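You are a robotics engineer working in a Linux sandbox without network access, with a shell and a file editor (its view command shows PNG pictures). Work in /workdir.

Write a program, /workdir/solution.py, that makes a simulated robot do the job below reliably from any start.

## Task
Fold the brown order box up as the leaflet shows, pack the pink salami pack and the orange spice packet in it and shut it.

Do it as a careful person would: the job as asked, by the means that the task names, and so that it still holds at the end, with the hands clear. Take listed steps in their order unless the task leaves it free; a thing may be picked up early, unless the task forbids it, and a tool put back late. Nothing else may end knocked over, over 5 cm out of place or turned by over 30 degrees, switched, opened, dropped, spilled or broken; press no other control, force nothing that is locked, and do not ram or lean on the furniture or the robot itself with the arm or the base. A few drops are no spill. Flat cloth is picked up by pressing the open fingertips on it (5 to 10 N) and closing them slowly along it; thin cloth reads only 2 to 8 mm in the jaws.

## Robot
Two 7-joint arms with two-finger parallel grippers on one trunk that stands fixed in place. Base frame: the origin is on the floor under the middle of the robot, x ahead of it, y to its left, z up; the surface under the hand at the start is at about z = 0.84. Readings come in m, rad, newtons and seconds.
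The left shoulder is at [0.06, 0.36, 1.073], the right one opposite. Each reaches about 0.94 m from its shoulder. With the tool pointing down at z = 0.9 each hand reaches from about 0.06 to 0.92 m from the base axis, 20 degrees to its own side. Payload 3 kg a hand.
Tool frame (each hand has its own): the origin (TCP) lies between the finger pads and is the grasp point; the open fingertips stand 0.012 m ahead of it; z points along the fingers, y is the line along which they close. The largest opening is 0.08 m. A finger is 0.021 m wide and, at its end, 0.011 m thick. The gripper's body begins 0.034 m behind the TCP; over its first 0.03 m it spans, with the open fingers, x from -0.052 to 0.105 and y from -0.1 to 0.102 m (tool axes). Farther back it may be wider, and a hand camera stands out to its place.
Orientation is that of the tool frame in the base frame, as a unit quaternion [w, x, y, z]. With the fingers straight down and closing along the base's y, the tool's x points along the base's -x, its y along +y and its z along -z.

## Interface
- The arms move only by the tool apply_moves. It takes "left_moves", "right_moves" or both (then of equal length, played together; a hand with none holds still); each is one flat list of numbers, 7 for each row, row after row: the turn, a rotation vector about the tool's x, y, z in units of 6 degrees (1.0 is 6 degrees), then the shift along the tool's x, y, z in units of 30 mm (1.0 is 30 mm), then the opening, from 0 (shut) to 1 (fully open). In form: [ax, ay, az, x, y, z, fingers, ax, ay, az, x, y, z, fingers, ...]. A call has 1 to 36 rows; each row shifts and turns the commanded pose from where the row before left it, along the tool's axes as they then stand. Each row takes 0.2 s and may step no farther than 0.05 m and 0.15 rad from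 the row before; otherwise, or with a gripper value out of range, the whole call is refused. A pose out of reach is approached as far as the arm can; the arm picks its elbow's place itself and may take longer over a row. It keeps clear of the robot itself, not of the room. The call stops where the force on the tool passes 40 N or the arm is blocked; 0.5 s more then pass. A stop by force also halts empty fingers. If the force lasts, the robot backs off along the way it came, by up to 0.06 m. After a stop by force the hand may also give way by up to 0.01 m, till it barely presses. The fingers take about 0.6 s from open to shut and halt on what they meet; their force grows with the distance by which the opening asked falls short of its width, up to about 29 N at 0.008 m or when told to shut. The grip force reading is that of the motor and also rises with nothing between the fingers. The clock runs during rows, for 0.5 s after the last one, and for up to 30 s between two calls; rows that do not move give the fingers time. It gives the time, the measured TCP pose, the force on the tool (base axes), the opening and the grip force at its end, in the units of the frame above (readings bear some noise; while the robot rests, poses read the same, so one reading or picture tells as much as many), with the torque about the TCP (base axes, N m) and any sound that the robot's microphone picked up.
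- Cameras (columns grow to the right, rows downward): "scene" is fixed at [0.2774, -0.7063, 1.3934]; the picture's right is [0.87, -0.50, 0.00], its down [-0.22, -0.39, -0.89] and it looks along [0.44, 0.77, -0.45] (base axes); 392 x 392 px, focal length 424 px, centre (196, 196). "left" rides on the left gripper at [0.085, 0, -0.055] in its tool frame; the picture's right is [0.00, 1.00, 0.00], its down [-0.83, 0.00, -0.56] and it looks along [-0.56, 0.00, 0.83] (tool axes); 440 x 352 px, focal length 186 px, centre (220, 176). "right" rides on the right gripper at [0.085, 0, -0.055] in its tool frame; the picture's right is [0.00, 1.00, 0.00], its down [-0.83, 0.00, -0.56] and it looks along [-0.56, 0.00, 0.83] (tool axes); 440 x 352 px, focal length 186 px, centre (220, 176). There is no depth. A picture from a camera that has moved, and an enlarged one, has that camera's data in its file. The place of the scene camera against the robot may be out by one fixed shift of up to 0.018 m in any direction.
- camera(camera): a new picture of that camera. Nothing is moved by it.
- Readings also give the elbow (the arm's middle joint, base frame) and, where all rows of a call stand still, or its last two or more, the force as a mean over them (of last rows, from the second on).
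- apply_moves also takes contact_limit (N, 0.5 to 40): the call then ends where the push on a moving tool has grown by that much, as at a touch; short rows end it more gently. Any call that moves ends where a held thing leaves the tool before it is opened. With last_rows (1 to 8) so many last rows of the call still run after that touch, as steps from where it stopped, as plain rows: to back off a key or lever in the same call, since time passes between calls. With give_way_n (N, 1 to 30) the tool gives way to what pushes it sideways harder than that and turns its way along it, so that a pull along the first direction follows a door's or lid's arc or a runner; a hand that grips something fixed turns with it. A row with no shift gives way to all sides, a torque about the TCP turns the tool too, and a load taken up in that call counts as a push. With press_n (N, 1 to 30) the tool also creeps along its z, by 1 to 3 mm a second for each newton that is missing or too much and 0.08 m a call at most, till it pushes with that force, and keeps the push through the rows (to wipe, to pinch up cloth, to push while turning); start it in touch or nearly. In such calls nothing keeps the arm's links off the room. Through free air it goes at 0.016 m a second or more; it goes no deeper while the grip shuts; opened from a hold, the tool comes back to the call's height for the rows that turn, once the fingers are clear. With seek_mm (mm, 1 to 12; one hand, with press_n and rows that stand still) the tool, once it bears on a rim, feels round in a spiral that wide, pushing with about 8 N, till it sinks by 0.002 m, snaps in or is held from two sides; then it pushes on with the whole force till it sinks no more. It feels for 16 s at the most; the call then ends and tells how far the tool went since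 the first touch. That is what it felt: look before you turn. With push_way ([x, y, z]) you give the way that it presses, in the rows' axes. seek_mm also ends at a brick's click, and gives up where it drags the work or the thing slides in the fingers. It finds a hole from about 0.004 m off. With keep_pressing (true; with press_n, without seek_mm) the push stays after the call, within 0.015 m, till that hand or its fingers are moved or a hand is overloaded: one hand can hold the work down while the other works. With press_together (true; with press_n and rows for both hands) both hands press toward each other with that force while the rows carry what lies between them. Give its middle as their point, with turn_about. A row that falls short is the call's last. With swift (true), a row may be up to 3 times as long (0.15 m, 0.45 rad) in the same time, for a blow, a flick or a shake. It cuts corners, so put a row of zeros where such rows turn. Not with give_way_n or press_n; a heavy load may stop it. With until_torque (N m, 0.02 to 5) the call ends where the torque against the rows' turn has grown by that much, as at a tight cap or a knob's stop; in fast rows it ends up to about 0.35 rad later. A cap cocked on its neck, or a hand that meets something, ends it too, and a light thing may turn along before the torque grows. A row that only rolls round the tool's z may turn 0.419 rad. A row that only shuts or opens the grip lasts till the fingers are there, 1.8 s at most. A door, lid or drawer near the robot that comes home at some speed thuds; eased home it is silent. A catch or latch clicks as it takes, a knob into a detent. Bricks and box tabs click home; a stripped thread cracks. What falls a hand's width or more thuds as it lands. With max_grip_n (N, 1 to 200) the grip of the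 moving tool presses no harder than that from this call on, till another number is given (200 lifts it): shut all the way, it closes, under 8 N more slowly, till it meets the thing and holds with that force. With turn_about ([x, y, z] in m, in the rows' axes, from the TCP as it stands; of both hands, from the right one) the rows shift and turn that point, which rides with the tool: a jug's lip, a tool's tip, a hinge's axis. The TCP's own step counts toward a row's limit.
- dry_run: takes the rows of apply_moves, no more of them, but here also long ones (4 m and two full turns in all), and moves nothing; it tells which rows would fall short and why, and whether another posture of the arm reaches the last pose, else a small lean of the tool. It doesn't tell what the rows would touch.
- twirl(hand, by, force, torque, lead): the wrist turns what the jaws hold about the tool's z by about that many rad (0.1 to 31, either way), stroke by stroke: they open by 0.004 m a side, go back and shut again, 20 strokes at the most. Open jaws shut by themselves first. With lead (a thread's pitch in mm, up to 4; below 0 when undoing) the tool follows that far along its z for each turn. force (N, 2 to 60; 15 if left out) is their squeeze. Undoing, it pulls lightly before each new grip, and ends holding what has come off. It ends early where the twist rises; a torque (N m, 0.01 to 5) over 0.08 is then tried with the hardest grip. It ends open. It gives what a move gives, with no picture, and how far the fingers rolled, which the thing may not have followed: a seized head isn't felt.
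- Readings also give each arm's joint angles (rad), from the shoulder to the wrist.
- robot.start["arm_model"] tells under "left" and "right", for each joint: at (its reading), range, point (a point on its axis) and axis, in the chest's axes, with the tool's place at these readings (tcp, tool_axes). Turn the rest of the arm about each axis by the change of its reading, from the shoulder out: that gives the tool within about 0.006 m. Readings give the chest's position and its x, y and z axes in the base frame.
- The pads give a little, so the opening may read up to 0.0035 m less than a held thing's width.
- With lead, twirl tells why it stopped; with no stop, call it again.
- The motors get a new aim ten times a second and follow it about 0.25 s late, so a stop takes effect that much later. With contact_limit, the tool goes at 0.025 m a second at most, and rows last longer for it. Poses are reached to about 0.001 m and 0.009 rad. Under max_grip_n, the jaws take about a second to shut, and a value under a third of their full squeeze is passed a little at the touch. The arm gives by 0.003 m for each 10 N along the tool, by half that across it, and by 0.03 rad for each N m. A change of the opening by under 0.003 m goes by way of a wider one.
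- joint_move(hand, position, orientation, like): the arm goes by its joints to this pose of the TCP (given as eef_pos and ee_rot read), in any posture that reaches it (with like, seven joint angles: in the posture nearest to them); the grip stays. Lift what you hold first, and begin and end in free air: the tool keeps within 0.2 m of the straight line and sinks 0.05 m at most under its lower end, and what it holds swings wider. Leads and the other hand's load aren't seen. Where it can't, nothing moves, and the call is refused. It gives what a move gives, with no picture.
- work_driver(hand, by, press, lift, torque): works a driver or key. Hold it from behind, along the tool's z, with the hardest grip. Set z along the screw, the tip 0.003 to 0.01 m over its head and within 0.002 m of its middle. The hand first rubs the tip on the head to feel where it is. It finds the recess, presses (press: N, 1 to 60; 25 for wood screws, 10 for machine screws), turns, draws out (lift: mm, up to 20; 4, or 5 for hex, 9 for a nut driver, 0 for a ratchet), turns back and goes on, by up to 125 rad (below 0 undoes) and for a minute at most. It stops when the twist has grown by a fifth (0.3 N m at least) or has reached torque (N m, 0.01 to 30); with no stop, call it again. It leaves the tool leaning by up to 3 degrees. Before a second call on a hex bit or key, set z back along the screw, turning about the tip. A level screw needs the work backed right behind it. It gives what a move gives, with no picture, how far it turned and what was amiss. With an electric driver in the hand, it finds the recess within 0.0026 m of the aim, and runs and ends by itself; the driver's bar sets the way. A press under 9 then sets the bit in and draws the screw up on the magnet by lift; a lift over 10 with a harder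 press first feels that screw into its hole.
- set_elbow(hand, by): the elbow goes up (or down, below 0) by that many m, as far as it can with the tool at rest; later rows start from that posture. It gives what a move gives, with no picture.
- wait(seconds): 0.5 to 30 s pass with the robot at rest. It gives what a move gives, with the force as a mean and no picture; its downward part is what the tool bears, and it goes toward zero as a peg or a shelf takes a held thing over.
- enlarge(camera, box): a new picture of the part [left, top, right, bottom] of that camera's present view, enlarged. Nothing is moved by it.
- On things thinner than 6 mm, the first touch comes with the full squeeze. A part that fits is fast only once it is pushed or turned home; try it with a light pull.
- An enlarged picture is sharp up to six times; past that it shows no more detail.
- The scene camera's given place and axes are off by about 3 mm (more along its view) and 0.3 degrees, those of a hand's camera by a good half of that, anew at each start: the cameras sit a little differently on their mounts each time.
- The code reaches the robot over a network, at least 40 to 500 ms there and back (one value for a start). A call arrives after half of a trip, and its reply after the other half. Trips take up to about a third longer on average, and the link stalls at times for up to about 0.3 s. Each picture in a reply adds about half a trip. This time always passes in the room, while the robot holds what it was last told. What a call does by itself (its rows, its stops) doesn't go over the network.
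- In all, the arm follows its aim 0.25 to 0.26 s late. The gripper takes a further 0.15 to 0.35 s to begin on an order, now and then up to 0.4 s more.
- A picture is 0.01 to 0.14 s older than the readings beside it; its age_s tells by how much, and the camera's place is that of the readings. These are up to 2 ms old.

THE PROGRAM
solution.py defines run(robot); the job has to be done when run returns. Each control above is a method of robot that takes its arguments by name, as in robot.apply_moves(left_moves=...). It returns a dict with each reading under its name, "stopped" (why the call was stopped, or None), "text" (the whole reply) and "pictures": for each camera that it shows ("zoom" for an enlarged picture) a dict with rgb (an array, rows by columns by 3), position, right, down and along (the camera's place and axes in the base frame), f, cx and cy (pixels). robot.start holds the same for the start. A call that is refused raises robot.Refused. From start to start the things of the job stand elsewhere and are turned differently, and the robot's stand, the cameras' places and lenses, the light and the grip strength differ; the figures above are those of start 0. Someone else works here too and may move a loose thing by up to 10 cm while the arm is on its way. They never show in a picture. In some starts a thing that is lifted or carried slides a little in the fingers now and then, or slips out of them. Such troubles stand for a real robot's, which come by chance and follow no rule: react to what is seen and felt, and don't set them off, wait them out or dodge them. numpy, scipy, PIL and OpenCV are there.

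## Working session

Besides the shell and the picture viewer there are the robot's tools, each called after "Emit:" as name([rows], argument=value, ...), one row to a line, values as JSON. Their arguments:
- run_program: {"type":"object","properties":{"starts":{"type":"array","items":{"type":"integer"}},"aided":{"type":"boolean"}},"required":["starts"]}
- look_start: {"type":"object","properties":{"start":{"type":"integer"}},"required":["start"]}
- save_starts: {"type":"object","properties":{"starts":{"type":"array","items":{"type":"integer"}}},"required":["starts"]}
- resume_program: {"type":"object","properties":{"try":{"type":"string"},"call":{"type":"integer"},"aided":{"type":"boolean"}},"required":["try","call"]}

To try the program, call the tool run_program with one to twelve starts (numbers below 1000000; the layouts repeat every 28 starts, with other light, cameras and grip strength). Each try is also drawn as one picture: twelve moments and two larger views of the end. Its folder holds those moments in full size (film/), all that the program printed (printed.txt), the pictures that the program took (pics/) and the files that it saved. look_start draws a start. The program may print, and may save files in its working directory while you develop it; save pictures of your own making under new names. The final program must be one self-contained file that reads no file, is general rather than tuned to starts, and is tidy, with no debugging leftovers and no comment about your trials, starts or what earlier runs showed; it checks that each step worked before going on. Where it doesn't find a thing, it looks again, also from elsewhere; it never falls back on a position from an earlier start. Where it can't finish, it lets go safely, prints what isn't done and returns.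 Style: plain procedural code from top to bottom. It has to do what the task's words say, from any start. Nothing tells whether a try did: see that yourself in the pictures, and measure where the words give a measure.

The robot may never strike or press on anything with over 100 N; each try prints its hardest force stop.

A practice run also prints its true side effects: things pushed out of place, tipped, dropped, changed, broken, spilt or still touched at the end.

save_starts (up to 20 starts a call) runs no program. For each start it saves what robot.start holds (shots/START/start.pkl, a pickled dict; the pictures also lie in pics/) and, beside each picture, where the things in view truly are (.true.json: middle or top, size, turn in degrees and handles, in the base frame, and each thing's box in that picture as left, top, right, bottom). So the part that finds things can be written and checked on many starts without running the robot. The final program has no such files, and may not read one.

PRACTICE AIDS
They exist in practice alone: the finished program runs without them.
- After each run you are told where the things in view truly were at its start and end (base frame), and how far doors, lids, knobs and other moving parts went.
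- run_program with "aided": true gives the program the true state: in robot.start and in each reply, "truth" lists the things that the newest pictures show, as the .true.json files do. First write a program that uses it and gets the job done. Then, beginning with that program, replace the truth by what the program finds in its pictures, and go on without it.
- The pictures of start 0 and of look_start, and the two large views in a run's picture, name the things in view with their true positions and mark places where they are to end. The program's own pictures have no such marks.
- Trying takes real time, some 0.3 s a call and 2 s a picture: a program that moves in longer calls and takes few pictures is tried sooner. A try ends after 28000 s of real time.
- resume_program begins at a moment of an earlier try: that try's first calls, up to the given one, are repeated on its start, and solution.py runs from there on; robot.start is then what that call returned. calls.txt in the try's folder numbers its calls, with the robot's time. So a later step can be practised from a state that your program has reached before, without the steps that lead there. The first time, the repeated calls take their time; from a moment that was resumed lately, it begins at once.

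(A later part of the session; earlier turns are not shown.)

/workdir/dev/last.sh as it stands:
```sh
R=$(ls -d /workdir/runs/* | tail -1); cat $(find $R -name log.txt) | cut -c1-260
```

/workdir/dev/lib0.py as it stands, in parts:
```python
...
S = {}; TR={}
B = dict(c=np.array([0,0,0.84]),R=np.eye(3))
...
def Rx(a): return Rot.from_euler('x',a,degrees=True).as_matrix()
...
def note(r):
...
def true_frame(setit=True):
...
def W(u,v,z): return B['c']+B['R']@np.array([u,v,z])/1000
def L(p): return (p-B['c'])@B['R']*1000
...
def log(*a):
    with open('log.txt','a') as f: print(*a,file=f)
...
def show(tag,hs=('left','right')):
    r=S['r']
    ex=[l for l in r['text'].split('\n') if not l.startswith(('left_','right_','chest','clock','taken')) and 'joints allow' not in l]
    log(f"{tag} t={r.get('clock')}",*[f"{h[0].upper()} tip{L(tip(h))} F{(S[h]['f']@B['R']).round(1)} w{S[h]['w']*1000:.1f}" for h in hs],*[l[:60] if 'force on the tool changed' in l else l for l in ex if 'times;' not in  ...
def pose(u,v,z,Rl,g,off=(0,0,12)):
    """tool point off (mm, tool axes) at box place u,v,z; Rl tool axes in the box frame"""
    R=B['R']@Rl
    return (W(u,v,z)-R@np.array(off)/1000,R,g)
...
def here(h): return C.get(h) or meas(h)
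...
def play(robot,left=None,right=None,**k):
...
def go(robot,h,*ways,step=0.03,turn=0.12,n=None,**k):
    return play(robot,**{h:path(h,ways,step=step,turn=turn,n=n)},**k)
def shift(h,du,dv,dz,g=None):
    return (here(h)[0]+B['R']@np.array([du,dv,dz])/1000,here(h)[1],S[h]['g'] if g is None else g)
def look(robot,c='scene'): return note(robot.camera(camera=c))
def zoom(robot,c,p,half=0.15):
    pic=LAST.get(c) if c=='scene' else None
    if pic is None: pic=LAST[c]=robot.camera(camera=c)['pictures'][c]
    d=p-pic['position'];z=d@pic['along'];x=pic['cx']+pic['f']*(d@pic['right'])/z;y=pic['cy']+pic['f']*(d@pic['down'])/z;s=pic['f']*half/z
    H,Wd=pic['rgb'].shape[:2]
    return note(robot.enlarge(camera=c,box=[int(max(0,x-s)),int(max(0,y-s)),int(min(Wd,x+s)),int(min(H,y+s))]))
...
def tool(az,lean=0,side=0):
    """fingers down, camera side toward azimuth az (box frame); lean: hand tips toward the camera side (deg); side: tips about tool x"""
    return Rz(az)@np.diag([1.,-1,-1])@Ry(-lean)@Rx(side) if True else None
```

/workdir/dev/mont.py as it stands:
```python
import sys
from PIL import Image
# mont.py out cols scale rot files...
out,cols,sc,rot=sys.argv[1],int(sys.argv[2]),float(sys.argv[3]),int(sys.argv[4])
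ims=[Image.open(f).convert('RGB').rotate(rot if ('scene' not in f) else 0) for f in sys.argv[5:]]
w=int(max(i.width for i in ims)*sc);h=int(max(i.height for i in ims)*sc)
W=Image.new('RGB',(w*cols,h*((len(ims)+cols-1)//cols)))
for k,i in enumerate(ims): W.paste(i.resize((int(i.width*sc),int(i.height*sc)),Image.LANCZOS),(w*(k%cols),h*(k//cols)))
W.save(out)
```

```bash
cd /workdir; cat > dev/e.py <<'E'
def run(robot):
    note(robot.start); true_frame()
    T=tool(-90)
    go(robot,'left',pose(0,0,60,T,1),pose(0,0,8,T,1)); go(robot,'left',pose(0,0,-3,T,1),step=0.004); show('press',['left'])
    go(robot,'left',pose(0,-24,-3,T,1),step=0.004); show('drag',['left'])
    go(robot,'left',pose(0,-24,80,T,1)); true_frame()
    U=-40; r0=48
    def P(a,r,g,dz=0):
        c,s=np.cos(np.radians(a)),np.sin(np.radians(a))
        return pose(U,-46.4-r*c,1.5+r*s+dz,Rx(90-a)@tool(180),g,off=(0,0,0))
    go(robot,'left',P(90,150,0.4)); show('a',['left'])
    go(robot,'left',*[P(a,110,0.4) for a in (60,30,0)]); show('b',['left']); log(S['left']['q'])
    go(robot,'left',P(0,r0,0.4),step=0.01,contact_limit=5); show('in',['left'])
    if S['r']['stopped']: return
    go(robot,'left',P(0,r0,0),n=6); show('pinch',['left'])
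    def fold(a0,a1):
        play(robot,left=[P(a,r0,0,-1.5) for a in np.linspace(a0,a1,int(abs(a1-a0)/4)+2)[1:]]); note(robot.wait(seconds=1))
        t=np.array(S['r']['left_wrist_torque'])@B['R']; f=S['left']['f']@B['R']; r=(L(S['left']['p'])-[U,-46.4,1.5])/1000
        show('fold%d M=%.3f'%(a1,(t+np.cross(r,f))[0]),['left'])
    a0=0
    for a in (5,10,15,20,30,45,60,75): fold(a0,a); a0=a
    for a in (90,105,122):
        fold(a0,a)
        play(robot,left=[P(b,r0,0,-1.5) for b in np.linspace(a,a-18,6)])
        go(robot,'left',P(a-18,r0,0.8),n=4); show('  open',[])
        note(robot.wait(seconds=3)); show('  +3s',[])
        a0=TR['front wall']['now']; true_frame()
        go(robot,'left',P(max(a0,50),r0,0.8),n=8);go(robot,'left',P(max(a0,50),r0,0),n=6); a0=max(a0,50)
    go(robot,'left',P(a0,r0,0.8),n=4)
    note(robot.wait(seconds=20)); show('  +20s',[])
E
cat dev/lib0.py dev/e.py > solution.py
```

```text
(no output)
```

Emit:
run_program(starts=[14], aided=true)

```text
start 14: the program ran to its end; ended at 16 s after 7 calls; force stops 1, the hardest at 40 N; side effects: none; picture: runs/012_start14/film.png
truly, at the start (base frame, m): brown order box middle [0.607, 0.181, 0.841], turned -86.0 degrees; pink salami pack middle [0.621, -0.201, 0.853], turned -22.0 degrees; brown order box inside top [0.611, 0.181, 0.843], turned -86.0 degrees; orange spice packet middle [0.662, -0.13, 0.852], turned -31.0 degrees; small steel tray middle [0.639, -0.165, 0.846], turned -26.0 degrees; brown order box right inner wall middle [0.619, -0.004, 0.841], turned to -0.0 degrees (shut 90.0, open 0.0); brown order box right wall top middle [0.617, 0.028, 0.841], turned to -0.0 degrees (shut 90.0, open 0.0); brown order box right front ear middle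 [0.539, 0.071, 0.841], turned to -0.0 degrees (shut 90.0, open 0.0); brown order box left front ear middle [0.525, 0.281, 0.841], turned to -0.0 degrees (shut 90.0, open 0.0); brown order box right outer wall middle [0.615, 0.062, 0.841], turned to -0.0 degrees (shut 90.0, open 0.0); brown order box left outer wall middle [0.599, 0.3, 0.841], turned to -0.0 degrees (shut 90.0, open 0.0); brown order box front wall middle [0.531, 0.176, 0.841], turned to 0.0 degrees (shut 90.0, open 0.0); brown order box left wall top middle [0.597, 0.334, 0.841], turned to -0.0 degrees (shut 90.0, open 0.0); brown order box left inner wall middle [0.595, 0.366, 0.841], turned to -0.0 degrees (shut 90.0, open 0.0); brown order box right back ear middle [0.689, 0.081, 0.841], turned to 0.0 degrees (shut 90.0, open 0.0); brown order box left back ear middle [0.676, 0.291, 0.841], turned to 0.0 degrees (shut 90.0, open 0.0)
truly, at the end (base frame, m): brown order box middle [0.607, 0.181, 0.841], turned -86.0 degrees; pink salami pack middle [0.621, -0.201, 0.853], turned -22.0 degrees; brown order box inside top [0.611, 0.181, 0.843], turned -86.0 degrees; orange spice packet middle [0.662, -0.13, 0.852], turned -31.0 degrees; brown order box front wall middle [0.53, 0.176, 0.842], turned to 0.3 degrees (shut 90.0, open 0.0); brown order box left front ear middle [0.525, 0.281, 0.842], turned to 0.0 degrees (shut 90.0, open 0.0); brown order box left outer wall middle [0.599, 0.299, 0.842], turned to 0.0 degrees (shut 90.0, open 0.0); brown order box right front ear middle [0.538, 0.071, 0.842], turned to 0.0 degrees (shut 90.0, open 0.0); brown order box left wall top middle [0.597, 0.333, 0.842], turned to -0.0 degrees (shut 90.0, open 0.0); brown order box left inner wall middle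 [0.595, 0.366, 0.842], turned to -0.0 degrees (shut 90.0, open 0.0); brown order box back wall middle [0.684, 0.186, 0.841], turned to 0.0 degrees (shut 90.0, open 0.0); brown order box right outer wall middle [0.615, 0.062, 0.842], turned to 0.2 degrees (shut 90.0, open 0.0); brown order box left back ear middle [0.675, 0.291, 0.842], turned to 0.0 degrees (shut 90.0, open 0.0); brown order box right wall top middle [0.617, 0.028, 0.842], turned to -0.0 degrees (shut 90.0, open 0.0); brown order box right back ear middle [0.689, 0.081, 0.842], turned to 0.0 degrees (shut 90.0, open 0.0); brown order box right inner wall middle [0.619, -0.005, 0.842], turned to -0.0 degrees (shut 90.0, open 0.0)
truly, parts that move: brown order box right inner wall turns from 90 (shut) to 0 (open) degrees: -0 at the start, -0 to -0 on the way, -0 at the end; brown order box right wall top turns from 90 (shut) to 0 (open) degrees: -0 at the start, -0 to -0 on the way, -0 at the end; brown order box right front ear turns from 90 (shut) to 0 (open) degrees: -0 at the start, -0 to -0 on the way, 0 at the end; brown order box left front ear turns from 90 (shut) to 0 (open) degrees: -0 at the start, -0 to -0 on the way, 0 at the end; brown order box right outer wall turns from 90 (shut) to 0 (open) degrees: -0 at the start, -0 to 0.2 on the way, 0.2 at the end; brown order box left outer wall turns from 90 (shut) to 0 (open) degrees: -0 at the start, -0 to -0 on the way, 0 at the end; brown order box front wall turns from 90 (shut) to 0 (open) degrees: 0 at the start, 0 to 0.3 on the way, 0.3 at the end; brown order box left wall top turns from 90 (shut) to 0 (open) degrees: -0 at the start, -0 to -0 on the way, -0 at the end
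```

```bash
cd /workdir; sh dev/last.sh
```

```text
press t=4.2 L tip[-0.1 -0.1  3.1] F[-2. -5. 12.] w79.9 |  | box [ 0.1 -0.1  1. ] yaw -86.0 tilt 0
drag t=5.2 L tip[-0.7 -0.5  3.2] F[-0.4  0.6  0.6] w79.9 stops so far: 1, the hardest at 40 N stopped in row 3 (left hand): the force on the tool passed its limit at 40 N (the readings are from after the stop); the commanded pose is now the measured one |  | b
a t=9.7 L tip[-39.7 -46.5 138.6] F[ 0.6  0.3 -0.7] w32.2 stops so far: 1, the hardest at 40 N |  | box [0.  0.2 1. ] yaw -86.0 tilt 0
b t=13.5 L tip[ -38.6 -144.3    0.8] F[-0.1  0.2  1. ] w32.2 stops so far: 1, the hardest at 40 N |  | box [0.  0.2 1. ] yaw -86.0 tilt 0
[-0.021, 0.576, 0.597, 2.838, -2.571, 1.897, 1.415]
in t=16.3 L tip[-39.8 -97.9   0.9] F[-0.6 -0.8  0.4] w32.2 stops so far: 1, the hardest at 40 N stopped in row 6 (left hand): the force on the tool changed  |  | box [0.  0.2 1. ] yaw -86.0 tilt 0
```

```bash
cd /workdir; cat > dev/e.py <<'E'
def run(robot):
    note(robot.start); true_frame()
    T=tool(-90)
    go(robot,'left',pose(0,0,60,T,1),pose(0,0,8,T,1)); go(robot,'left',pose(0,0,0,T,1),step=0.004); show('press',['left'])
    for du,dv in ((-3,0),(-3,0),(-3,0),(0,3),(0,3),(0,3),(0,3),(0,-3),(0,-3),(0,-3),(0,-3),(0,-3),(0,-2),(0,-2)):
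        p=shift('left',du,dv,0)
        play(robot,left=[p]*4); show('drag %d %d'%(du,dv),['left'])
        if np.linalg.norm(S['left']['f'])>20: break
    go(robot,'left',shift('left',0,0,60)); 
    go(robot,'left',pose(-160,-105,25,tool(180),1))
    look(robot,'left'); robot.enlarge(camera='left',box=[120,60,320,220])
    zoom(robot,'scene',W(-125,-80,0),0.06)
    for v in (-60,-75,-85,-95):
        go(robot,'left',pose(-190,v-9,20,T,0),pose(-190,v-9,5,T,0)); go(robot,'left',pose(-190,v-9,-10,T,0),step=0.003,contact_limit=2); show('probe',['left']); go(robot,'left',shift('left',0,0,15))
E
cat dev/lib0.py dev/e.py > solution.py
```

```text
(no output)
```

Emit:
run_program(starts=[14], aided=true)

```text
start 14: the program ran to its end; ended at 43 s after 34 calls; force stops 1, the hardest at 40 N; side effects: none; picture: runs/013_start14/film.png
truly, at the start (base frame, m): brown order box middle [0.607, 0.181, 0.841], turned -86.0 degrees; pink salami pack middle [0.621, -0.201, 0.853], turned -22.0 degrees; brown order box inside top [0.611, 0.181, 0.843], turned -86.0 degrees; orange spice packet middle [0.662, -0.13, 0.852], turned -31.0 degrees; small steel tray middle [0.639, -0.165, 0.846], turned -26.0 degrees; brown order box right inner wall middle [0.619, -0.004, 0.841], turned to -0.0 degrees (shut 90.0, open 0.0); brown order box right wall top middle [0.617, 0.028, 0.841], turned to -0.0 degrees (shut 90.0, open 0.0); brown order box right front ear middle [0.539, 0.071, 0.841], turned to -0.0 degrees (shut 90.0, open 0.0); brown order box left front ear middle [0.525, 0.281, 0.841], turned to -0.0 degrees (shut 90.0, open 0.0); brown order box right outer wall middle [0.615, 0.062, 0.841], turned to -0.0 degrees (shut 90.0, open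 0.0); brown order box left outer wall middle [0.599, 0.3, 0.841], turned to -0.0 degrees (shut 90.0, open 0.0); brown order box front wall middle [0.531, 0.176, 0.841], turned to 0.0 degrees (shut 90.0, open 0.0); brown order box left wall top middle [0.597, 0.334, 0.841], turned to -0.0 degrees (shut 90.0, open 0.0); brown order box left inner wall middle [0.595, 0.366, 0.841], turned to -0.0 degrees (shut 90.0, open 0.0); brown order box right back ear middle [0.689, 0.081, 0.841], turned to 0.0 degrees (shut 90.0, open 0.0); brown order box left back ear middle [0.676, 0.291, 0.841], turned to 0.0 degrees (shut 90.0, open 0.0)
truly, at the end (base frame, m): brown order box middle [0.604, 0.184, 0.842], turned -86.0 degrees; pink salami pack middle [0.621, -0.201, 0.853], turned -22.0 degrees; brown order box inside top [0.608, 0.184, 0.843], turned -86.0 degrees; orange spice packet middle [0.662, -0.13, 0.852], turned -31.0 degrees; brown order box left front ear middle [0.522, 0.284, 0.842], turned to 0.0 degrees (shut 90.0, open 0.0); brown order box left inner wall middle [0.593, 0.37, 0.842], turned to -0.0 degrees (shut 90.0, open 0.0); brown order box left wall top middle [0.595, 0.337, 0.842], turned to 0.0 degrees (shut 90.0, open 0.0); brown order box left outer wall middle [0.597, 0.303, 0.842], turned to 0.1 degrees (shut 90.0, open 0.0); brown order box front wall middle [0.528, 0.179, 0.842], turned to 0.1 degrees (shut 90.0, open 0.0); brown order box left back ear middle [0.673, 0.294, 0.842], turned to 0.0 degrees (shut 90.0, open 0.0); brown order box back wall middle [0.681, 0.189, 0.841], turned to 0.0 degrees (shut 90.0, open 0.0); small steel tray middle [0.639, -0.165, 0.846], turned -26.0 degrees; brown order box left lid wing middle [0.75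, 0.292, 0.842], turned to 0.0 degrees (shut 90.0, open 0.0); brown order box right inner wall middle [0.616, -0.001, 0.842], turned to 0.0 degrees (shut 90.0, open 0.0); brown order box right front ear middle [0.535, 0.075, 0.842], turned to 0.0 degrees (shut 90.0, open 0.0); brown order box right wall top middle [0.614, 0.032, 0.842], turned to 0.0 degrees (shut 90.0, open 0.0)
truly, parts that move: brown order box right inner wall turns from 90 (shut) to 0 (open) degrees: -0 at the start, -0 to -0 on the way, 0 at the end; brown order box right wall top turns from 90 (shut) to 0 (open) degrees: -0 at the start, -0 to -0 on the way, 0 at the end; brown order box right front ear turns from 90 (shut) to 0 (open) degrees: -0 at the start, -0 to -0 on the way, 0 at the end; brown order box left front ear turns from 90 (shut) to 0 (open) degrees: -0 at the start, -0 to -0 on the way, 0 at the end; brown order box right outer wall turns from 90 (shut) to 0 (open) degrees: -0 at the start, -0 to -0 on the way, 0 at the end; brown order box left outer wall turns from 90 (shut) to 0 (open) degrees: -0 at the start, -0 to 0.1 on the way, 0.1 at the end; brown order box front wall turns from 90 (shut) to 0 (open) degrees: 0 at the start, 0 to 0.1 on the way, 0.1 at the end; brown order box left wall top turns from 90 (shut) to 0 (open) degrees: -0 at the start, -0 to -0 on the way, 0 at the end
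```

```bash
cd /workdir; sh dev/last.sh;  P=$(ls -d runs/* | tail -1)/pics; python3 dev/mont.py tmp/a.png 3 1.2 0 $(ls $P/*left.png | tail -1) $P/*zoom.png
```

```text
press t=4.2 L tip[-0.2 -0.1  3.1] F[-0.8 -2.6  5.6] w79.9 |  | box [ 0.1 -0.1  1. ] yaw -86.0 tilt 0
drag -3 0 t=5.5 L tip[-1.5  0.   3. ] F[ 2.3 -1.1  6.1] w79.6 |  | box [ 0.1 -0.1  1. ] yaw -86.0 tilt 0
drag -3 0 t=6.9 L tip[-5.1 -0.1  2.8] F[ 1.3 -1.8  7. ] w79.9 |  | box [-1.9  0.1  1. ] yaw -86.0 tilt 0
drag -3 0 t=8.3 L tip[-7.4  0.1  2.8] F[ 2.2 -1.   6.9] w79.8 |  | box [-2.9  0.1  1. ] yaw -86.0 tilt 0
drag 0 3 t=9.6 L tip[-8.5  2.4  3. ] F[ 0.3 -3.3  8.7] w80.1 |  | box [-2.8  2.1  1. ] yaw -86.0 tilt 0
drag 0 3 t=11.0 L tip[-8.8  5.5  2.9] F[ 0.1 -3.1  7.7] w80.0 |  | box [-3.6  5.2  1. ] yaw -86.0 tilt 0
drag 0 3 t=12.4 L tip[-8.9  9.   2.8] F[-0.5 -3.2  8.2] w80.0 |  | box [-3.5  6.2  1. ] yaw -86.0 tilt 0
drag 0 3 t=13.7 L tip[-8.3 11.9  2.8] F[ 0.2 -2.9  8.9] w80.1 |  | box [-3.4  8.2  1. ] yaw -86.0 tilt 0
drag 0 -3 t=15.1 L tip[-8.8 10.7  2.9] F[0.4 1.7 7.4] w80.0 |  | box [-3.4  7.2  1. ] yaw -86.0 tilt 0
drag 0 -3 t=16.5 L tip[-9.5  7.3  2.9] F[0.3 2.2 7.1] w80.1 |  | box [-3.5  6.2  1. ] yaw -86.0 tilt 0
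drag 0 -3 t=17.8 L tip[-9.6  4.4  2.9] F[0.1 2.5 7.5] w80.0 |  | box [-3.7  4.2  1. ] yaw -86.0 tilt 0
drag 0 -3 t=19.2 L tip[-9.4  1.7  2.9] F[-0.5  2.5  7.8] w80.0 |  | box [-3.8  2.2  1. ] yaw -87.0 tilt 0
drag 0 -3 t=20.6 L tip[-9.4 -0.8  2.9] F[-0.6  2.1  7. ] w80.1 |  | box [-2.9  1.1  1. ] yaw -86.0 tilt 0
drag 0 -2 t=21.9 L tip[-9.3 -2.7  2.8] F[-0.1  2.6  6.7] w80.1 |  | box [-2.9  0.1  1. ] yaw -86.0 tilt 0
drag 0 -2 t=23.3 L tip[-9.1 -5.5  3. ] F[-0.5  1.8  7.4] w80.1 |  | box [-3.1 -1.9  1. ] yaw -86.0 tilt 0
probe t=33.0 L tip[-190.1  -69.     0.1] F[ 0.   0.2 -0.3] w0.1 stopped in row 4 (left hand): the force on the tool changed  |  | box [-3.1 -2.9  2. ] yaw -86.0 tilt 0
probe t=36.0 L tip[-190.8  -84.5    0. ] F[0.6 0.5 0.3] w0.1 stopped in row 4 (left hand): the force on the tool changed  |  | box [-3.1 -2.9  2. ] yaw -86.0 tilt 0
probe t=39.1 L tip[-189.2  -93.9    0.2] F[-1.  -0.1 -0.2] w12.2 stops so far: 1, the hardest at 40 N stopped in row 4 (left hand): the force on the tool passed its limit at 40 N (the readings are from after the stop); the commanded pose is now the measured on
probe t=42.5 L tip[-190.4 -104.   -10.2] F[ 0.5 -0.2  0.3] w0.0 stops so far: 1, the hardest at 40 N |  | box [-3.1 -2.9  2. ] yaw -86.0 tilt 0
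```

View /workdir/tmp/a.png

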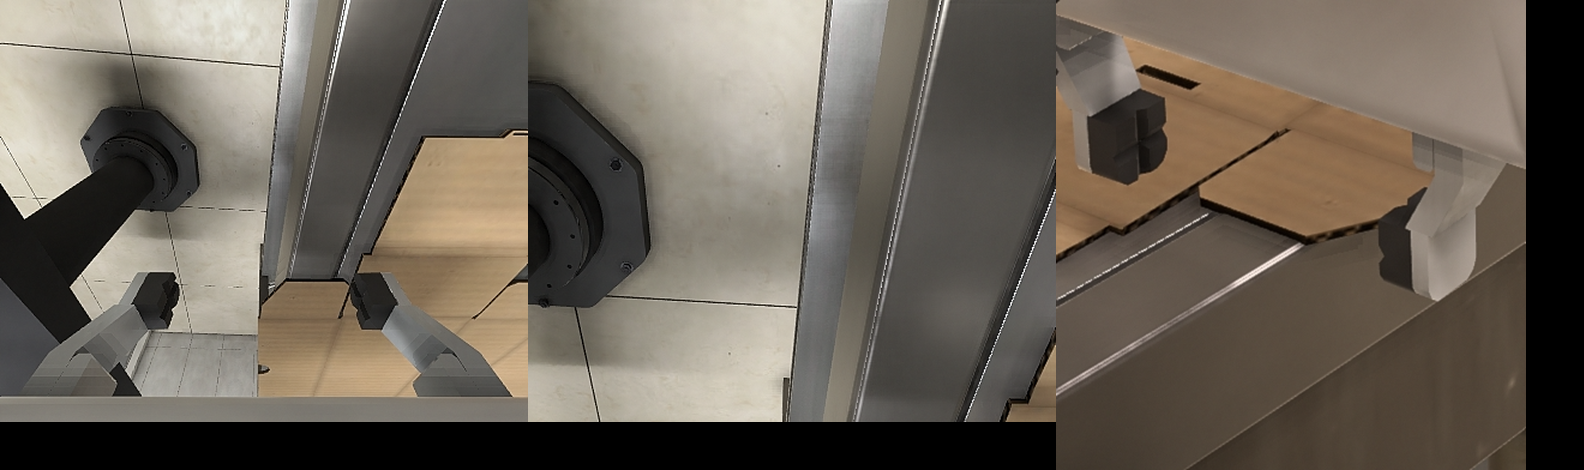

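```bash
cd /workdir; python3 - <<'E'
s='''
def run(robot):
    note(robot.start); true_frame()
    T=tool(-90)
    go(robot,'left',pose(0,20,60,T,1),pose(0,20,8,T,1)); go(robot,'left',pose(0,20,0.5,T,1),step=0.004); show('press',['left'])
    go(robot,'left',pose(0,-20,0.5,T,1),step=0.004); show('drag',['left'])
    go(robot,'left',pose(0,-20,80,T,1)); true_frame()
    U=-40; r0=48
    def P(a,r,g,dz=0):
        c,s=np.cos(np.radians(a)),np.sin(np.radians(a))
        return pose(U,-46.4-r*c,1.5+r*s+dz,Rx(90-a)@tool(180),g,off=(0,0,0))
    go(robot,'left',P(90,150,0.4)); show('a',['left'])
    go(robot,'left',*[P(a,110,0.4) for a in (60,30,0)]); show('b',['left']); log(S['left']['q'])
    go(robot,'left',P(0,r0,0.4),step=0.01,contact_limit=5); show('in',['left'])
    if S['r']['stopped']: return
    go(robot,'left',P(0,r0,0),n=6); show('pinch',['left'])
    def fold(a0,a1):
        play(robot,left=[P(a,r0,0,-1.5) for a in np.linspace(a0,a1,int(abs(a1-a0)/4)+2)[1:]]); note(robot.wait(seconds=1))
        t=np.array(S['r']['left_wrist_torque'])@B['R']; f=S['left']['f']@B['R']; r=(L(S['left']['p'])-[U,-46.4,1.5])/1000
        show('fold%d M=%.3f'%(a1,(t+np.cross(r,f))[0]),['left'])
    a0=0
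    for a in (5,10,15,20,30,45,60,75): fold(a0,a); a0=a
    for a in (90,105,122):
        fold(a0,a)
        play(robot,left=[P(b,r0,0,-1.5) for b in np.linspace(a,a-25,6)])
        go(robot,'left',P(a-25,r0,0.8),n=4); show('  open',[])
        note(robot.wait(seconds=3)); show('  +3s',[])
        a0=TR['front wall']['now']; true_frame()
        go(robot,'left',P(max(a0,50),r0,0.8),n=8);go(robot,'left',P(max(a0,50),r0,0),n=6); a0=max(a0,50)
    go(robot,'left',P(a0,r0,0.8),n=4)
    note(robot.wait(seconds=20)); show('  +20s',[])
'''
open('dev/e.py','w').write(s)
E
cat dev/lib0.py dev/e.py > solution.py
```

```text
(no output)
```

Emit:
run_program(starts=[14], aided=true)

```text
start 14: the program ran to its end; ended at 116 s after 47 calls; force stops 0; side effects: none; picture: runs/014_start14/film.png
truly, at the start (base frame, m): brown order box middle [0.607, 0.181, 0.841], turned -86.0 degrees; pink salami pack middle [0.621, -0.201, 0.853], turned -22.0 degrees; brown order box inside top [0.611, 0.181, 0.843], turned -86.0 degrees; orange spice packet middle [0.662, -0.13, 0.852], turned -31.0 degrees; small steel tray middle [0.639, -0.165, 0.846], turned -26.0 degrees; brown order box right inner wall middle [0.619, -0.004, 0.841], turned to -0.0 degrees (shut 90.0, open 0.0); brown order box right wall top middle [0.617, 0.028, 0.841], turned to -0.0 degrees (shut 90.0, open 0.0); brown order box right front ear middle [0.539, 0.071, 0.841], turned to -0.0 degrees (shut 90.0, open 0.0); brown order box left front ear middle [0.525, 0.281, 0.841], turned to -0.0 degrees (shut 90.0, open 0.0); brown order box right outer wall middle [0.615, 0.062, 0.841], turned to -0.0 degrees (shut 90.0, open 0.0); brown order box left outer wall middle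 [0.599, 0.3, 0.841], turned to -0.0 degrees (shut 90.0, open 0.0); brown order box front wall middle [0.531, 0.176, 0.841], turned to 0.0 degrees (shut 90.0, open 0.0); brown order box left wall top middle [0.597, 0.334, 0.841], turned to -0.0 degrees (shut 90.0, open 0.0); brown order box left inner wall middle [0.595, 0.366, 0.841], turned to -0.0 degrees (shut 90.0, open 0.0); brown order box right back ear middle [0.689, 0.081, 0.841], turned to 0.0 degrees (shut 90.0, open 0.0); brown order box left back ear middle [0.676, 0.291, 0.841], turned to 0.0 degrees (shut 90.0, open 0.0)
truly, at the end (base frame, m): brown order box middle [0.597, 0.181, 0.842], turned -87.0 degrees; pink salami pack middle [0.621, -0.201, 0.853], turned -22.0 degrees; brown order box inside top [0.601, 0.181, 0.843], turned -87.0 degrees; orange spice packet middle [0.662, -0.13, 0.852], turned -31.0 degrees; brown order box front wall middle [0.539, 0.177, 0.869], turned to 66.5 degrees (shut 90.0, open 0.0); brown order box left front ear middle [0.534, 0.282, 0.868], turned to 0.1 degrees (shut 90.0, open 0.0); brown order box left outer wall middle [0.591, 0.299, 0.842], turned to 0.0 degrees (shut 90.0, open 0.0); brown order box left wall top middle [0.589, 0.333, 0.842], turned to -0.0 degrees (shut 90.0, open 0.0); brown order box right front ear middle [0.545, 0.073, 0.868], turned to 0.0 degrees (shut 90.0, open 0.0); brown order box back wall middle [0.674, 0.185, 0.842], turned to -0.0 degrees (shut 90.0, open 0.0); brown order box left back ear middle [0.667, 0.29, 0.842], turned to 0.1 degrees (shut 90.0, open 0.0); brown order box left inner wall middle [0.587, 0.366, 0.842], turned to -0.0 degrees (shut 90.0, open 0.0); brown order box right outer wall middle [0.604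, 0.062, 0.842], turned to 0.1 degrees (shut 90.0, open 0.0); brown order box right back ear middle [0.678, 0.08, 0.842], turned to 0.1 degrees (shut 90.0, open 0.0); brown order box right wall top middle [0.606, 0.028, 0.842], turned to -0.0 degrees (shut 90.0, open 0.0); brown order box lid middle [0.75, 0.189, 0.842], turned to 0.0 degrees (shut 90.0, open 0.0)
truly, parts that move: brown order box right inner wall turns from 90 (shut) to 0 (open) degrees: -0 at the start, -0 to -0 on the way, -0 at the end; brown order box right wall top turns from 90 (shut) to 0 (open) degrees: -0 at the start, -0 to -0 on the way, -0 at the end; brown order box right front ear turns from 90 (shut) to 0 (open) degrees: -0 at the start, -0 to -0 on the way, 0 at the end; brown order box left front ear turns from 90 (shut) to 0 (open) degrees: -0 at the start, -0 to 0.1 on the way, 0.1 at the end; brown order box right outer wall turns from 90 (shut) to 0 (open) degrees: -0 at the start, -0 to 0.1 on the way, 0.1 at the end; brown order box left outer wall turns from 90 (shut) to 0 (open) degrees: -0 at the start, -0 to 0.2 on the way, 0 at the end; brown order box front wall turns from 90 (shut) to 0 (open) degrees: 0 at the start, -0.2 to 122 on the way, 66.5 at the end; brown order box left wall top turns from 90 (shut) to 0 (open) degrees: -0 at the start, -0 to -0 on the way, -0 at the end
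```

```bash
cd /workdir; sh dev/last.sh
```

```text
press t=4.2 L tip[ 0.2 19.9  3.2] F[-0.5 -1.7  3.4] w79.9 |  | box [ 0.1 -0.1  1. ] yaw -86.0 tilt 0
drag t=6.9 L tip[ -0.  -18.7   3. ] F[-0.1  0.9  7.4] w79.9 |  | box [  0.7 -20.2   1. ] yaw -86.0 tilt 0
a t=11.5 L tip[-40.5 -46.1 139.1] F[-0.2  0.   0.2] w32.3 |  | box [0.  0.2 2. ] yaw -86.0 tilt 0
b t=15.4 L tip[ -40.5 -143.9    1.4] F[-0.5 -0.6  0. ] w32.3 |  | box [0.  0.2 2. ] yaw -86.0 tilt 0
[-0.145, 0.641, 0.7, 2.887, -2.625, 1.997, 1.356]
in t=18.5 L tip[-40.3 -81.2   1.3] F[ 0.7 -0.4  0.7] w32.3 |  | box [0.  0.2 2. ] yaw -86.0 tilt 0
pinch t=20.6 L tip[-40.3 -81.2   1.5] F[0.2 0.2 1.2] w2.5 |  | box [0.  0.2 2. ] yaw -86.0 tilt 0
fold5 M=0.017 t=23.3 L tip[-39.9 -81.2   3.6] F[0.6 0.7 3.6] w2.7 | FW=4 | box [0.  0.2 1. ] yaw -86.0 tilt 0
fold10 M=0.078 t=25.8 L tip[-40.4 -82.    6.5] F[-0.5  0.2  4.2] w2.7 | FW=8 | box [-0.1 -0.8  1. ] yaw -86.0 tilt 0
fold15 M=0.213 t=28.3 L tip[-40.6 -81.7   9.5] F[-0.3  0.   2.1] w2.7 | FW=13 | box [-0.1 -0.8  2. ] yaw -86.0 tilt 0
fold20 M=0.251 t=30.9 L tip[-40.6 -79.2  12.4] F[ 0.3 -0.6  2.4] w2.7 | FW=18 | box [0.  0.2 2. ] yaw -86.0 tilt 0
fold30 M=0.223 t=33.6 L tip[-39.9 -77.3  18.4] F[-0.1 -0.9  2.2] w2.7 | FW=28 | box [0.  0.2 2. ] yaw -86.0 tilt 0
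fold45 M=0.203 t=36.5 L tip[-40.1 -71.8  25.3] F[-0.3 -0.1  2.6] w2.7 | FW=44 | box [0.  0.2 1. ] yaw -86.0 tilt 0
fold60 M=0.188 t=39.6 L tip[-40.4 -63.8  31.2] F[-0.4  0.8  1.9] w2.7 | FW=59 | box [-0.9  1.3  2. ] yaw -86.0 tilt 0
fold75 M=0.183 t=42.5 L tip[-40.4 -55.6  35. ] F[ 0.9 -0.1  1.9] w2.7 | FW=74 | box [0.  0.2 2. ] yaw -86.0 tilt 0
fold90 M=0.129 t=45.4 L tip[-40.7 -46.1  36.6] F[ 0.1 -0.2  3.5] w2.7 | FW=89 | box [-0.9  1.3  1. ] yaw -86.0 tilt 0
  open t=49.3 | FW=47 | box [-0.9  1.3  2. ] yaw -86.0 tilt 0
  +3s t=52.9 | FW=47 | box [-0.9  1.3  2. ] yaw -86.0 tilt 0
fold105 M=0.151 t=62.5 L tip[-40.2 -36.8  35.2] F[-0.  -0.   3.5] w2.6 | FW=105 | box [0.1 0.8 2. ] yaw -86.0 tilt 0
  open t=66.5 | FW=56 | box [0.2 2.8 2. ] yaw -86.0 tilt 0
  +3s t=70.0 | FW=56 | box [0.2 2.8 2. ] yaw -86.0 tilt 0
fold122 M=0.131 t=80.7 L tip[-41.1 -27.2  31.2] F[0.5 0.1 4.9] w2.6 | FW=122 | box [-0.9  0.9  1. ] yaw -86.0 tilt 0
  open t=84.6 | FW=67 | box [-0.6  5.9  2. ] yaw -87.0 tilt 0
  +3s t=88.1 | FW=67 | box [-0.6  5.9  2. ] yaw -87.0 tilt 0
  +20s t=115.8 | FW=66 | box [-0.2 -0.2  2. ] yaw -87.0 tilt 0
```

```bash
cd /workdir
cat > dev/e.py <<'E'
def run(robot):
    note(robot.start); look(robot); true_frame()
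    T=tool(-90); H=tool(0,lean=8); U=-50
    go(robot,'left',shift('left',0,-20,50))
    go(robot,'left',pose(U,-110,100,T,0),pose(U,-110,35,T,0))
    go(robot,'right',pose(172,0,80,H,0.9),pose(172,0,12,H,0.9)); show('above')
    go(robot,'right',pose(172,0,-5,H,0.9),contact_limit=3,step=0.004)
    go(robot,'right',here('right'),n=5,press_n=25,keep_pressing=True); show('press R')
    for z in (20,12,7):
        go(robot,'left',pose(U,-40,35,T,0),pose(U,-20,30,T,0),pose(U,-5,z,T,0),step=0.006); note(robot.wait(seconds=1)); show('fold z%d'%z,['left'])
        go(robot,'left',pose(U,-20,30,T,0),pose(U,-90,35,T,0),step=0.008); note(robot.wait(seconds=1)); show('  rest',[])
    go(robot,'left',pose(U,-90,90,T,0),pose(U,-10,90,T,0),pose(U,-10,45,T,0))
    for a in (70,50,30,10):
        c,s=np.cos(np.radians(a)),np.sin(np.radians(a))
        go(robot,'left',pose(U,-46.4-48*c+9,max(48*s+2,5),T,0),step=0.006); note(robot.wait(seconds=1)); show('open %d'%a,['left'])
        go(robot,'left',pose(U,-40,48,T,0),pose(U,-10,48,T,0),step=0.008); note(robot.wait(seconds=1)); show('  rest',[])
        go(robot,'left',pose(U,-40,48,T,0),step=0.008)
E
cat dev/lib0.py dev/e.py > solution.py; tail -3 runs/014_start14/calls.txt
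```

```text
45 93.1 s apply_moves
46 95.2 s apply_moves
47 115.8 s wait
```

Emit:
resume_program(try="014_start14", call=46, aided=true)

```text
start 14: the program ran to its end; ended at 177 s after 39 calls; force stops 0; side effects: order right inner is still touched; picture: runs/015_start14/film.png
truly, at the start (base frame, m): brown order box middle [0.607, 0.181, 0.841], turned -86.0 degrees; pink salami pack middle [0.621, -0.201, 0.853], turned -22.0 degrees; brown order box inside top [0.611, 0.181, 0.843], turned -86.0 degrees; orange spice packet middle [0.662, -0.13, 0.852], turned -31.0 degrees; small steel tray middle [0.639, -0.165, 0.846], turned -26.0 degrees; brown order box right inner wall middle [0.619, -0.004, 0.841], turned to -0.0 degrees (shut 90.0, open 0.0); brown order box right wall top middle [0.617, 0.028, 0.841], turned to -0.0 degrees (shut 90.0, open 0.0); brown order box right front ear middle [0.539, 0.071, 0.841], turned to -0.0 degrees (shut 90.0, open 0.0); brown order box left front ear middle [0.525, 0.281, 0.841], turned to -0.0 degrees (shut 90.0, open 0.0); brown order box right outer wall middle [0.615, 0.062, 0.841], turned to -0.0 degrees (shut 90.0, open 0.0); brown order box left outer wall middle [0.599, 0.3, 0.841], turned to -0.0 degrees (shut 90.0, open 0.0); brown order box front wall middle [0.531, 0.176, 0.841], turned to 0.0 degrees (shut 90.0, open 0.0); brown order box left wall top middle [0.597, 0.334, 0.841], turned to -0.0 degrees (shut 90.0, open 0.0); brown order box left inner wall middle [0.595, 0.366, 0.841], turned to -0.0 degrees (shut 90.0, open 0.0); brown order box right back ear middle [0.689, 0.081, 0.841], turned to 0.0 degrees (shut 90.0, open 0.0); brown order box left back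 ear middle [0.676, 0.291, 0.841], turned to 0.0 degrees (shut 90.0, open 0.0)
truly, at the end (base frame, m): brown order box middle [0.622, 0.18, 0.842], turned -93.0 degrees; pink salami pack middle [0.621, -0.201, 0.853], turned -22.0 degrees; brown order box inside top [0.626, 0.18, 0.843], turned -93.0 degrees; orange spice packet middle [0.662, -0.13, 0.852], turned -31.0 degrees; brown order box right inner wall middle [0.611, -0.006, 0.841], turned to 1.0 degrees (shut 90.0, open 0.0); brown order box right wall top middle [0.613, 0.027, 0.841], turned to -0.9 degrees (shut 90.0, open 0.0); brown order box right outer wall middle [0.615, 0.061, 0.842], turned to -0.0 degrees (shut 90.0, open 0.0); brown order box front wall middle [0.55, 0.184, 0.858], turned to 32.5 degrees (shut 90.0, open 0.0); brown order box left front ear middle [0.556, 0.289, 0.856], turned to -3.8 degrees (shut 90.0, open 0.0); brown order box right front ear middle [0.544, 0.079, 0.856], turned to -3.8 degrees (shut 90.0, open 0.0); brown order box right back ear middle [0.691, 0.071, 0.842], turned to 0.1 degrees (shut 90.0, open 0.0); brown order box left outer wall middle [0.628, 0.299, 0.842], turned to 0.2 degrees (shut 90.0, open 0.0); brown order box left wall top middle [0.63, 0.333, 0.842], turned to 0.0 degrees (shut 90.0, open 0.0); brown order box back wall middle [0.699, 0.176, 0.842], turned to -0.1 degrees (shut 90.0, open 0.0); brown order box left inner wall middle [0.632, 0.365, 0.842], turned to 0.0 degrees (shut 90.0, open 0.0); brown order box left back ear middle [0.703, 0.281, 0.842], turned to 0.3 degrees (shut 90.0, open 0.0)
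truly, parts that move: brown order box right inner wall turns from 90 (shut) to 0 (open) degrees: -0 at the start, -0 to 1 on the way, 1 at the end; brown order box right wall top turns from 90 (shut) to 0 (open) degrees: -0 at the start, -0.9 to -0 on the way, -0.9 at the end; brown order box right front ear turns from 90 (shut) to 0 (open) degrees: -0 at the start, -21.3 to -0 on the way, -3.8 at the end; brown order box left front ear turns from 90 (shut) to 0 (open) degrees: -0 at the start, -21.3 to 0.2 on the way, -3.8 at the end; brown order box right outer wall turns from 90 (shut) to 0 (open) degrees: -0 at the start, -0.1 to 0.2 on the way, -0 at the end; brown order box left outer wall turns from 90 (shut) to 0 (open) degrees: -0 at the start, -0 to 0.4 on the way, 0.2 at the end; brown order box front wall turns from 90 (shut) to 0 (open) degrees: 0 at the start, -0.5 to 146.5 on the way, 32.5 at the end; brown order box left wall top turns from 90 (shut) to 0 (open) degrees: -0 at the start, -0 to -0 on the way, 0 at the end
```

```bash
cd /workdir; sh dev/last.sh
```

```text
above t=105.0 L tip[ -50.8 -110.6   34.4] F[0.3 0.2 0.7] w0.0 R tip[171.4   0.7  12.3] F[-1.   0.7  0.6] w72.1 | FW=66 | box [-0.4  0.4  2. ] yaw -87.0 tilt 0
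press R t=107.9 L tip[ -50.8 -110.8   34.4] F[-0.2  0.2  0.2] w0.0 R tip[170.9   1.5   4. ] F[ 4.5 -5.1 19.2] w72.1 | FW=66 | box [-1.3  1.5  2. ] yaw -87.0 tilt 0
fold z20 t=114.1 L tip[-50.3  -5.9  25.7] F[-0.9 -6.  14.5] w0.0 | FW=144 LFE=-16 RFE=-16 RIW=1 RWT=-1 | box [-0.6 15.5  1. ] yaw -91.0 tilt 0
  rest t=118.6 | FW=80 LFE=-3 RFE=-3 RIW=1 RWT=-1 | box [-0.6 15.5  2. ] yaw -91.0 tilt 0
fold z12 t=124.1 L tip[-49.8  -5.6  20.4] F[-2.1 -9.9 20.9] w0.0 | FW=146 LFE=-20 RFE=-20 RIW=1 RWT=-1 | box [-0.3 21.4  1. ] yaw -92.0 tilt 0
  rest t=128.6 | FW=83 LFE=-6 RFE=-6 RIW=1 RLW=1 RWT=-1 | box [-0.3 20.4  2. ] yaw -92.0 tilt 0
fold z7 t=134.3 L tip[-49.6  -5.4  17.3] F[-0.3 -9.8 22.5] w0.0 | FW=146 LFE=-21 RFE=-21 RIW=1 RWT=-1 | box [ 0.9 24.4  1. ] yaw -93.0 tilt 0
  rest t=139.2 | FW=85 LFE=-7 RFE=-7 RIW=1 RLW=1 RWT=-1 | box [ 0.9 24.4  2. ] yaw -93.0 tilt 0
open 70 t=144.9 L tip[-51.1 -55.5  48. ] F[-0.8 -0.4  1. ] w0.0 | FW=49 LFE=-7 RFE=-7 RIW=1 RLW=1 RWT=-1 | box [ 0.8 23.4  2. ] yaw -93.0 tilt 0
  rest t=148.2 | FW=97 LFE=-7 RFE=-7 RIW=1 RWT=-1 | box [ 0.8 23.4  2. ] yaw -93.0 tilt 0
open 50 t=152.7 L tip[-50.6 -69.6  40. ] F[-0.3  0.5  1.1] w0.0 | FW=38 LFE=-5 RFE=-5 RIW=1 RLW=1 RWT=-1 | box [ 0.8 23.4  2. ] yaw -93.0 tilt 0
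  rest t=156.4 | FW=98 LFE=-5 RFE=-5 RIW=1 RWT=-1 | box [ 0.9 25.4  2. ] yaw -93.0 tilt 0
open 30 t=161.7 L tip[-50.7 -80.5  27.3] F[0.6 0.1 0.9] w0.0 | FW=24 LFE=-2 RFE=-3 RIW=1 RLW=1 RWT=-1 | box [ 0.9 24.4  2. ] yaw -93.0 tilt 0
  rest t=166.0 | FW=48 LFE=-4 RFE=-4 RIW=1 RWT=-1 | box [ 0.9 24.4  2. ] yaw -93.0 tilt 0
open 10 t=171.5 L tip[-51.  -86.4  10.8] F[-0.1 -0.7  1. ] w0.0 | FW=7 LFE=-1 RFE=-1 RIW=1 RLW=1 RWT=-1 | box [ 0.9 24.4  2. ] yaw -93.0 tilt 0
  rest t=176.0 | FW=32 LFE=-4 RFE=-4 RIW=1 RWT=-1 | box [ 0.9 24.4  2. ] yaw -93.0 tilt 0
```

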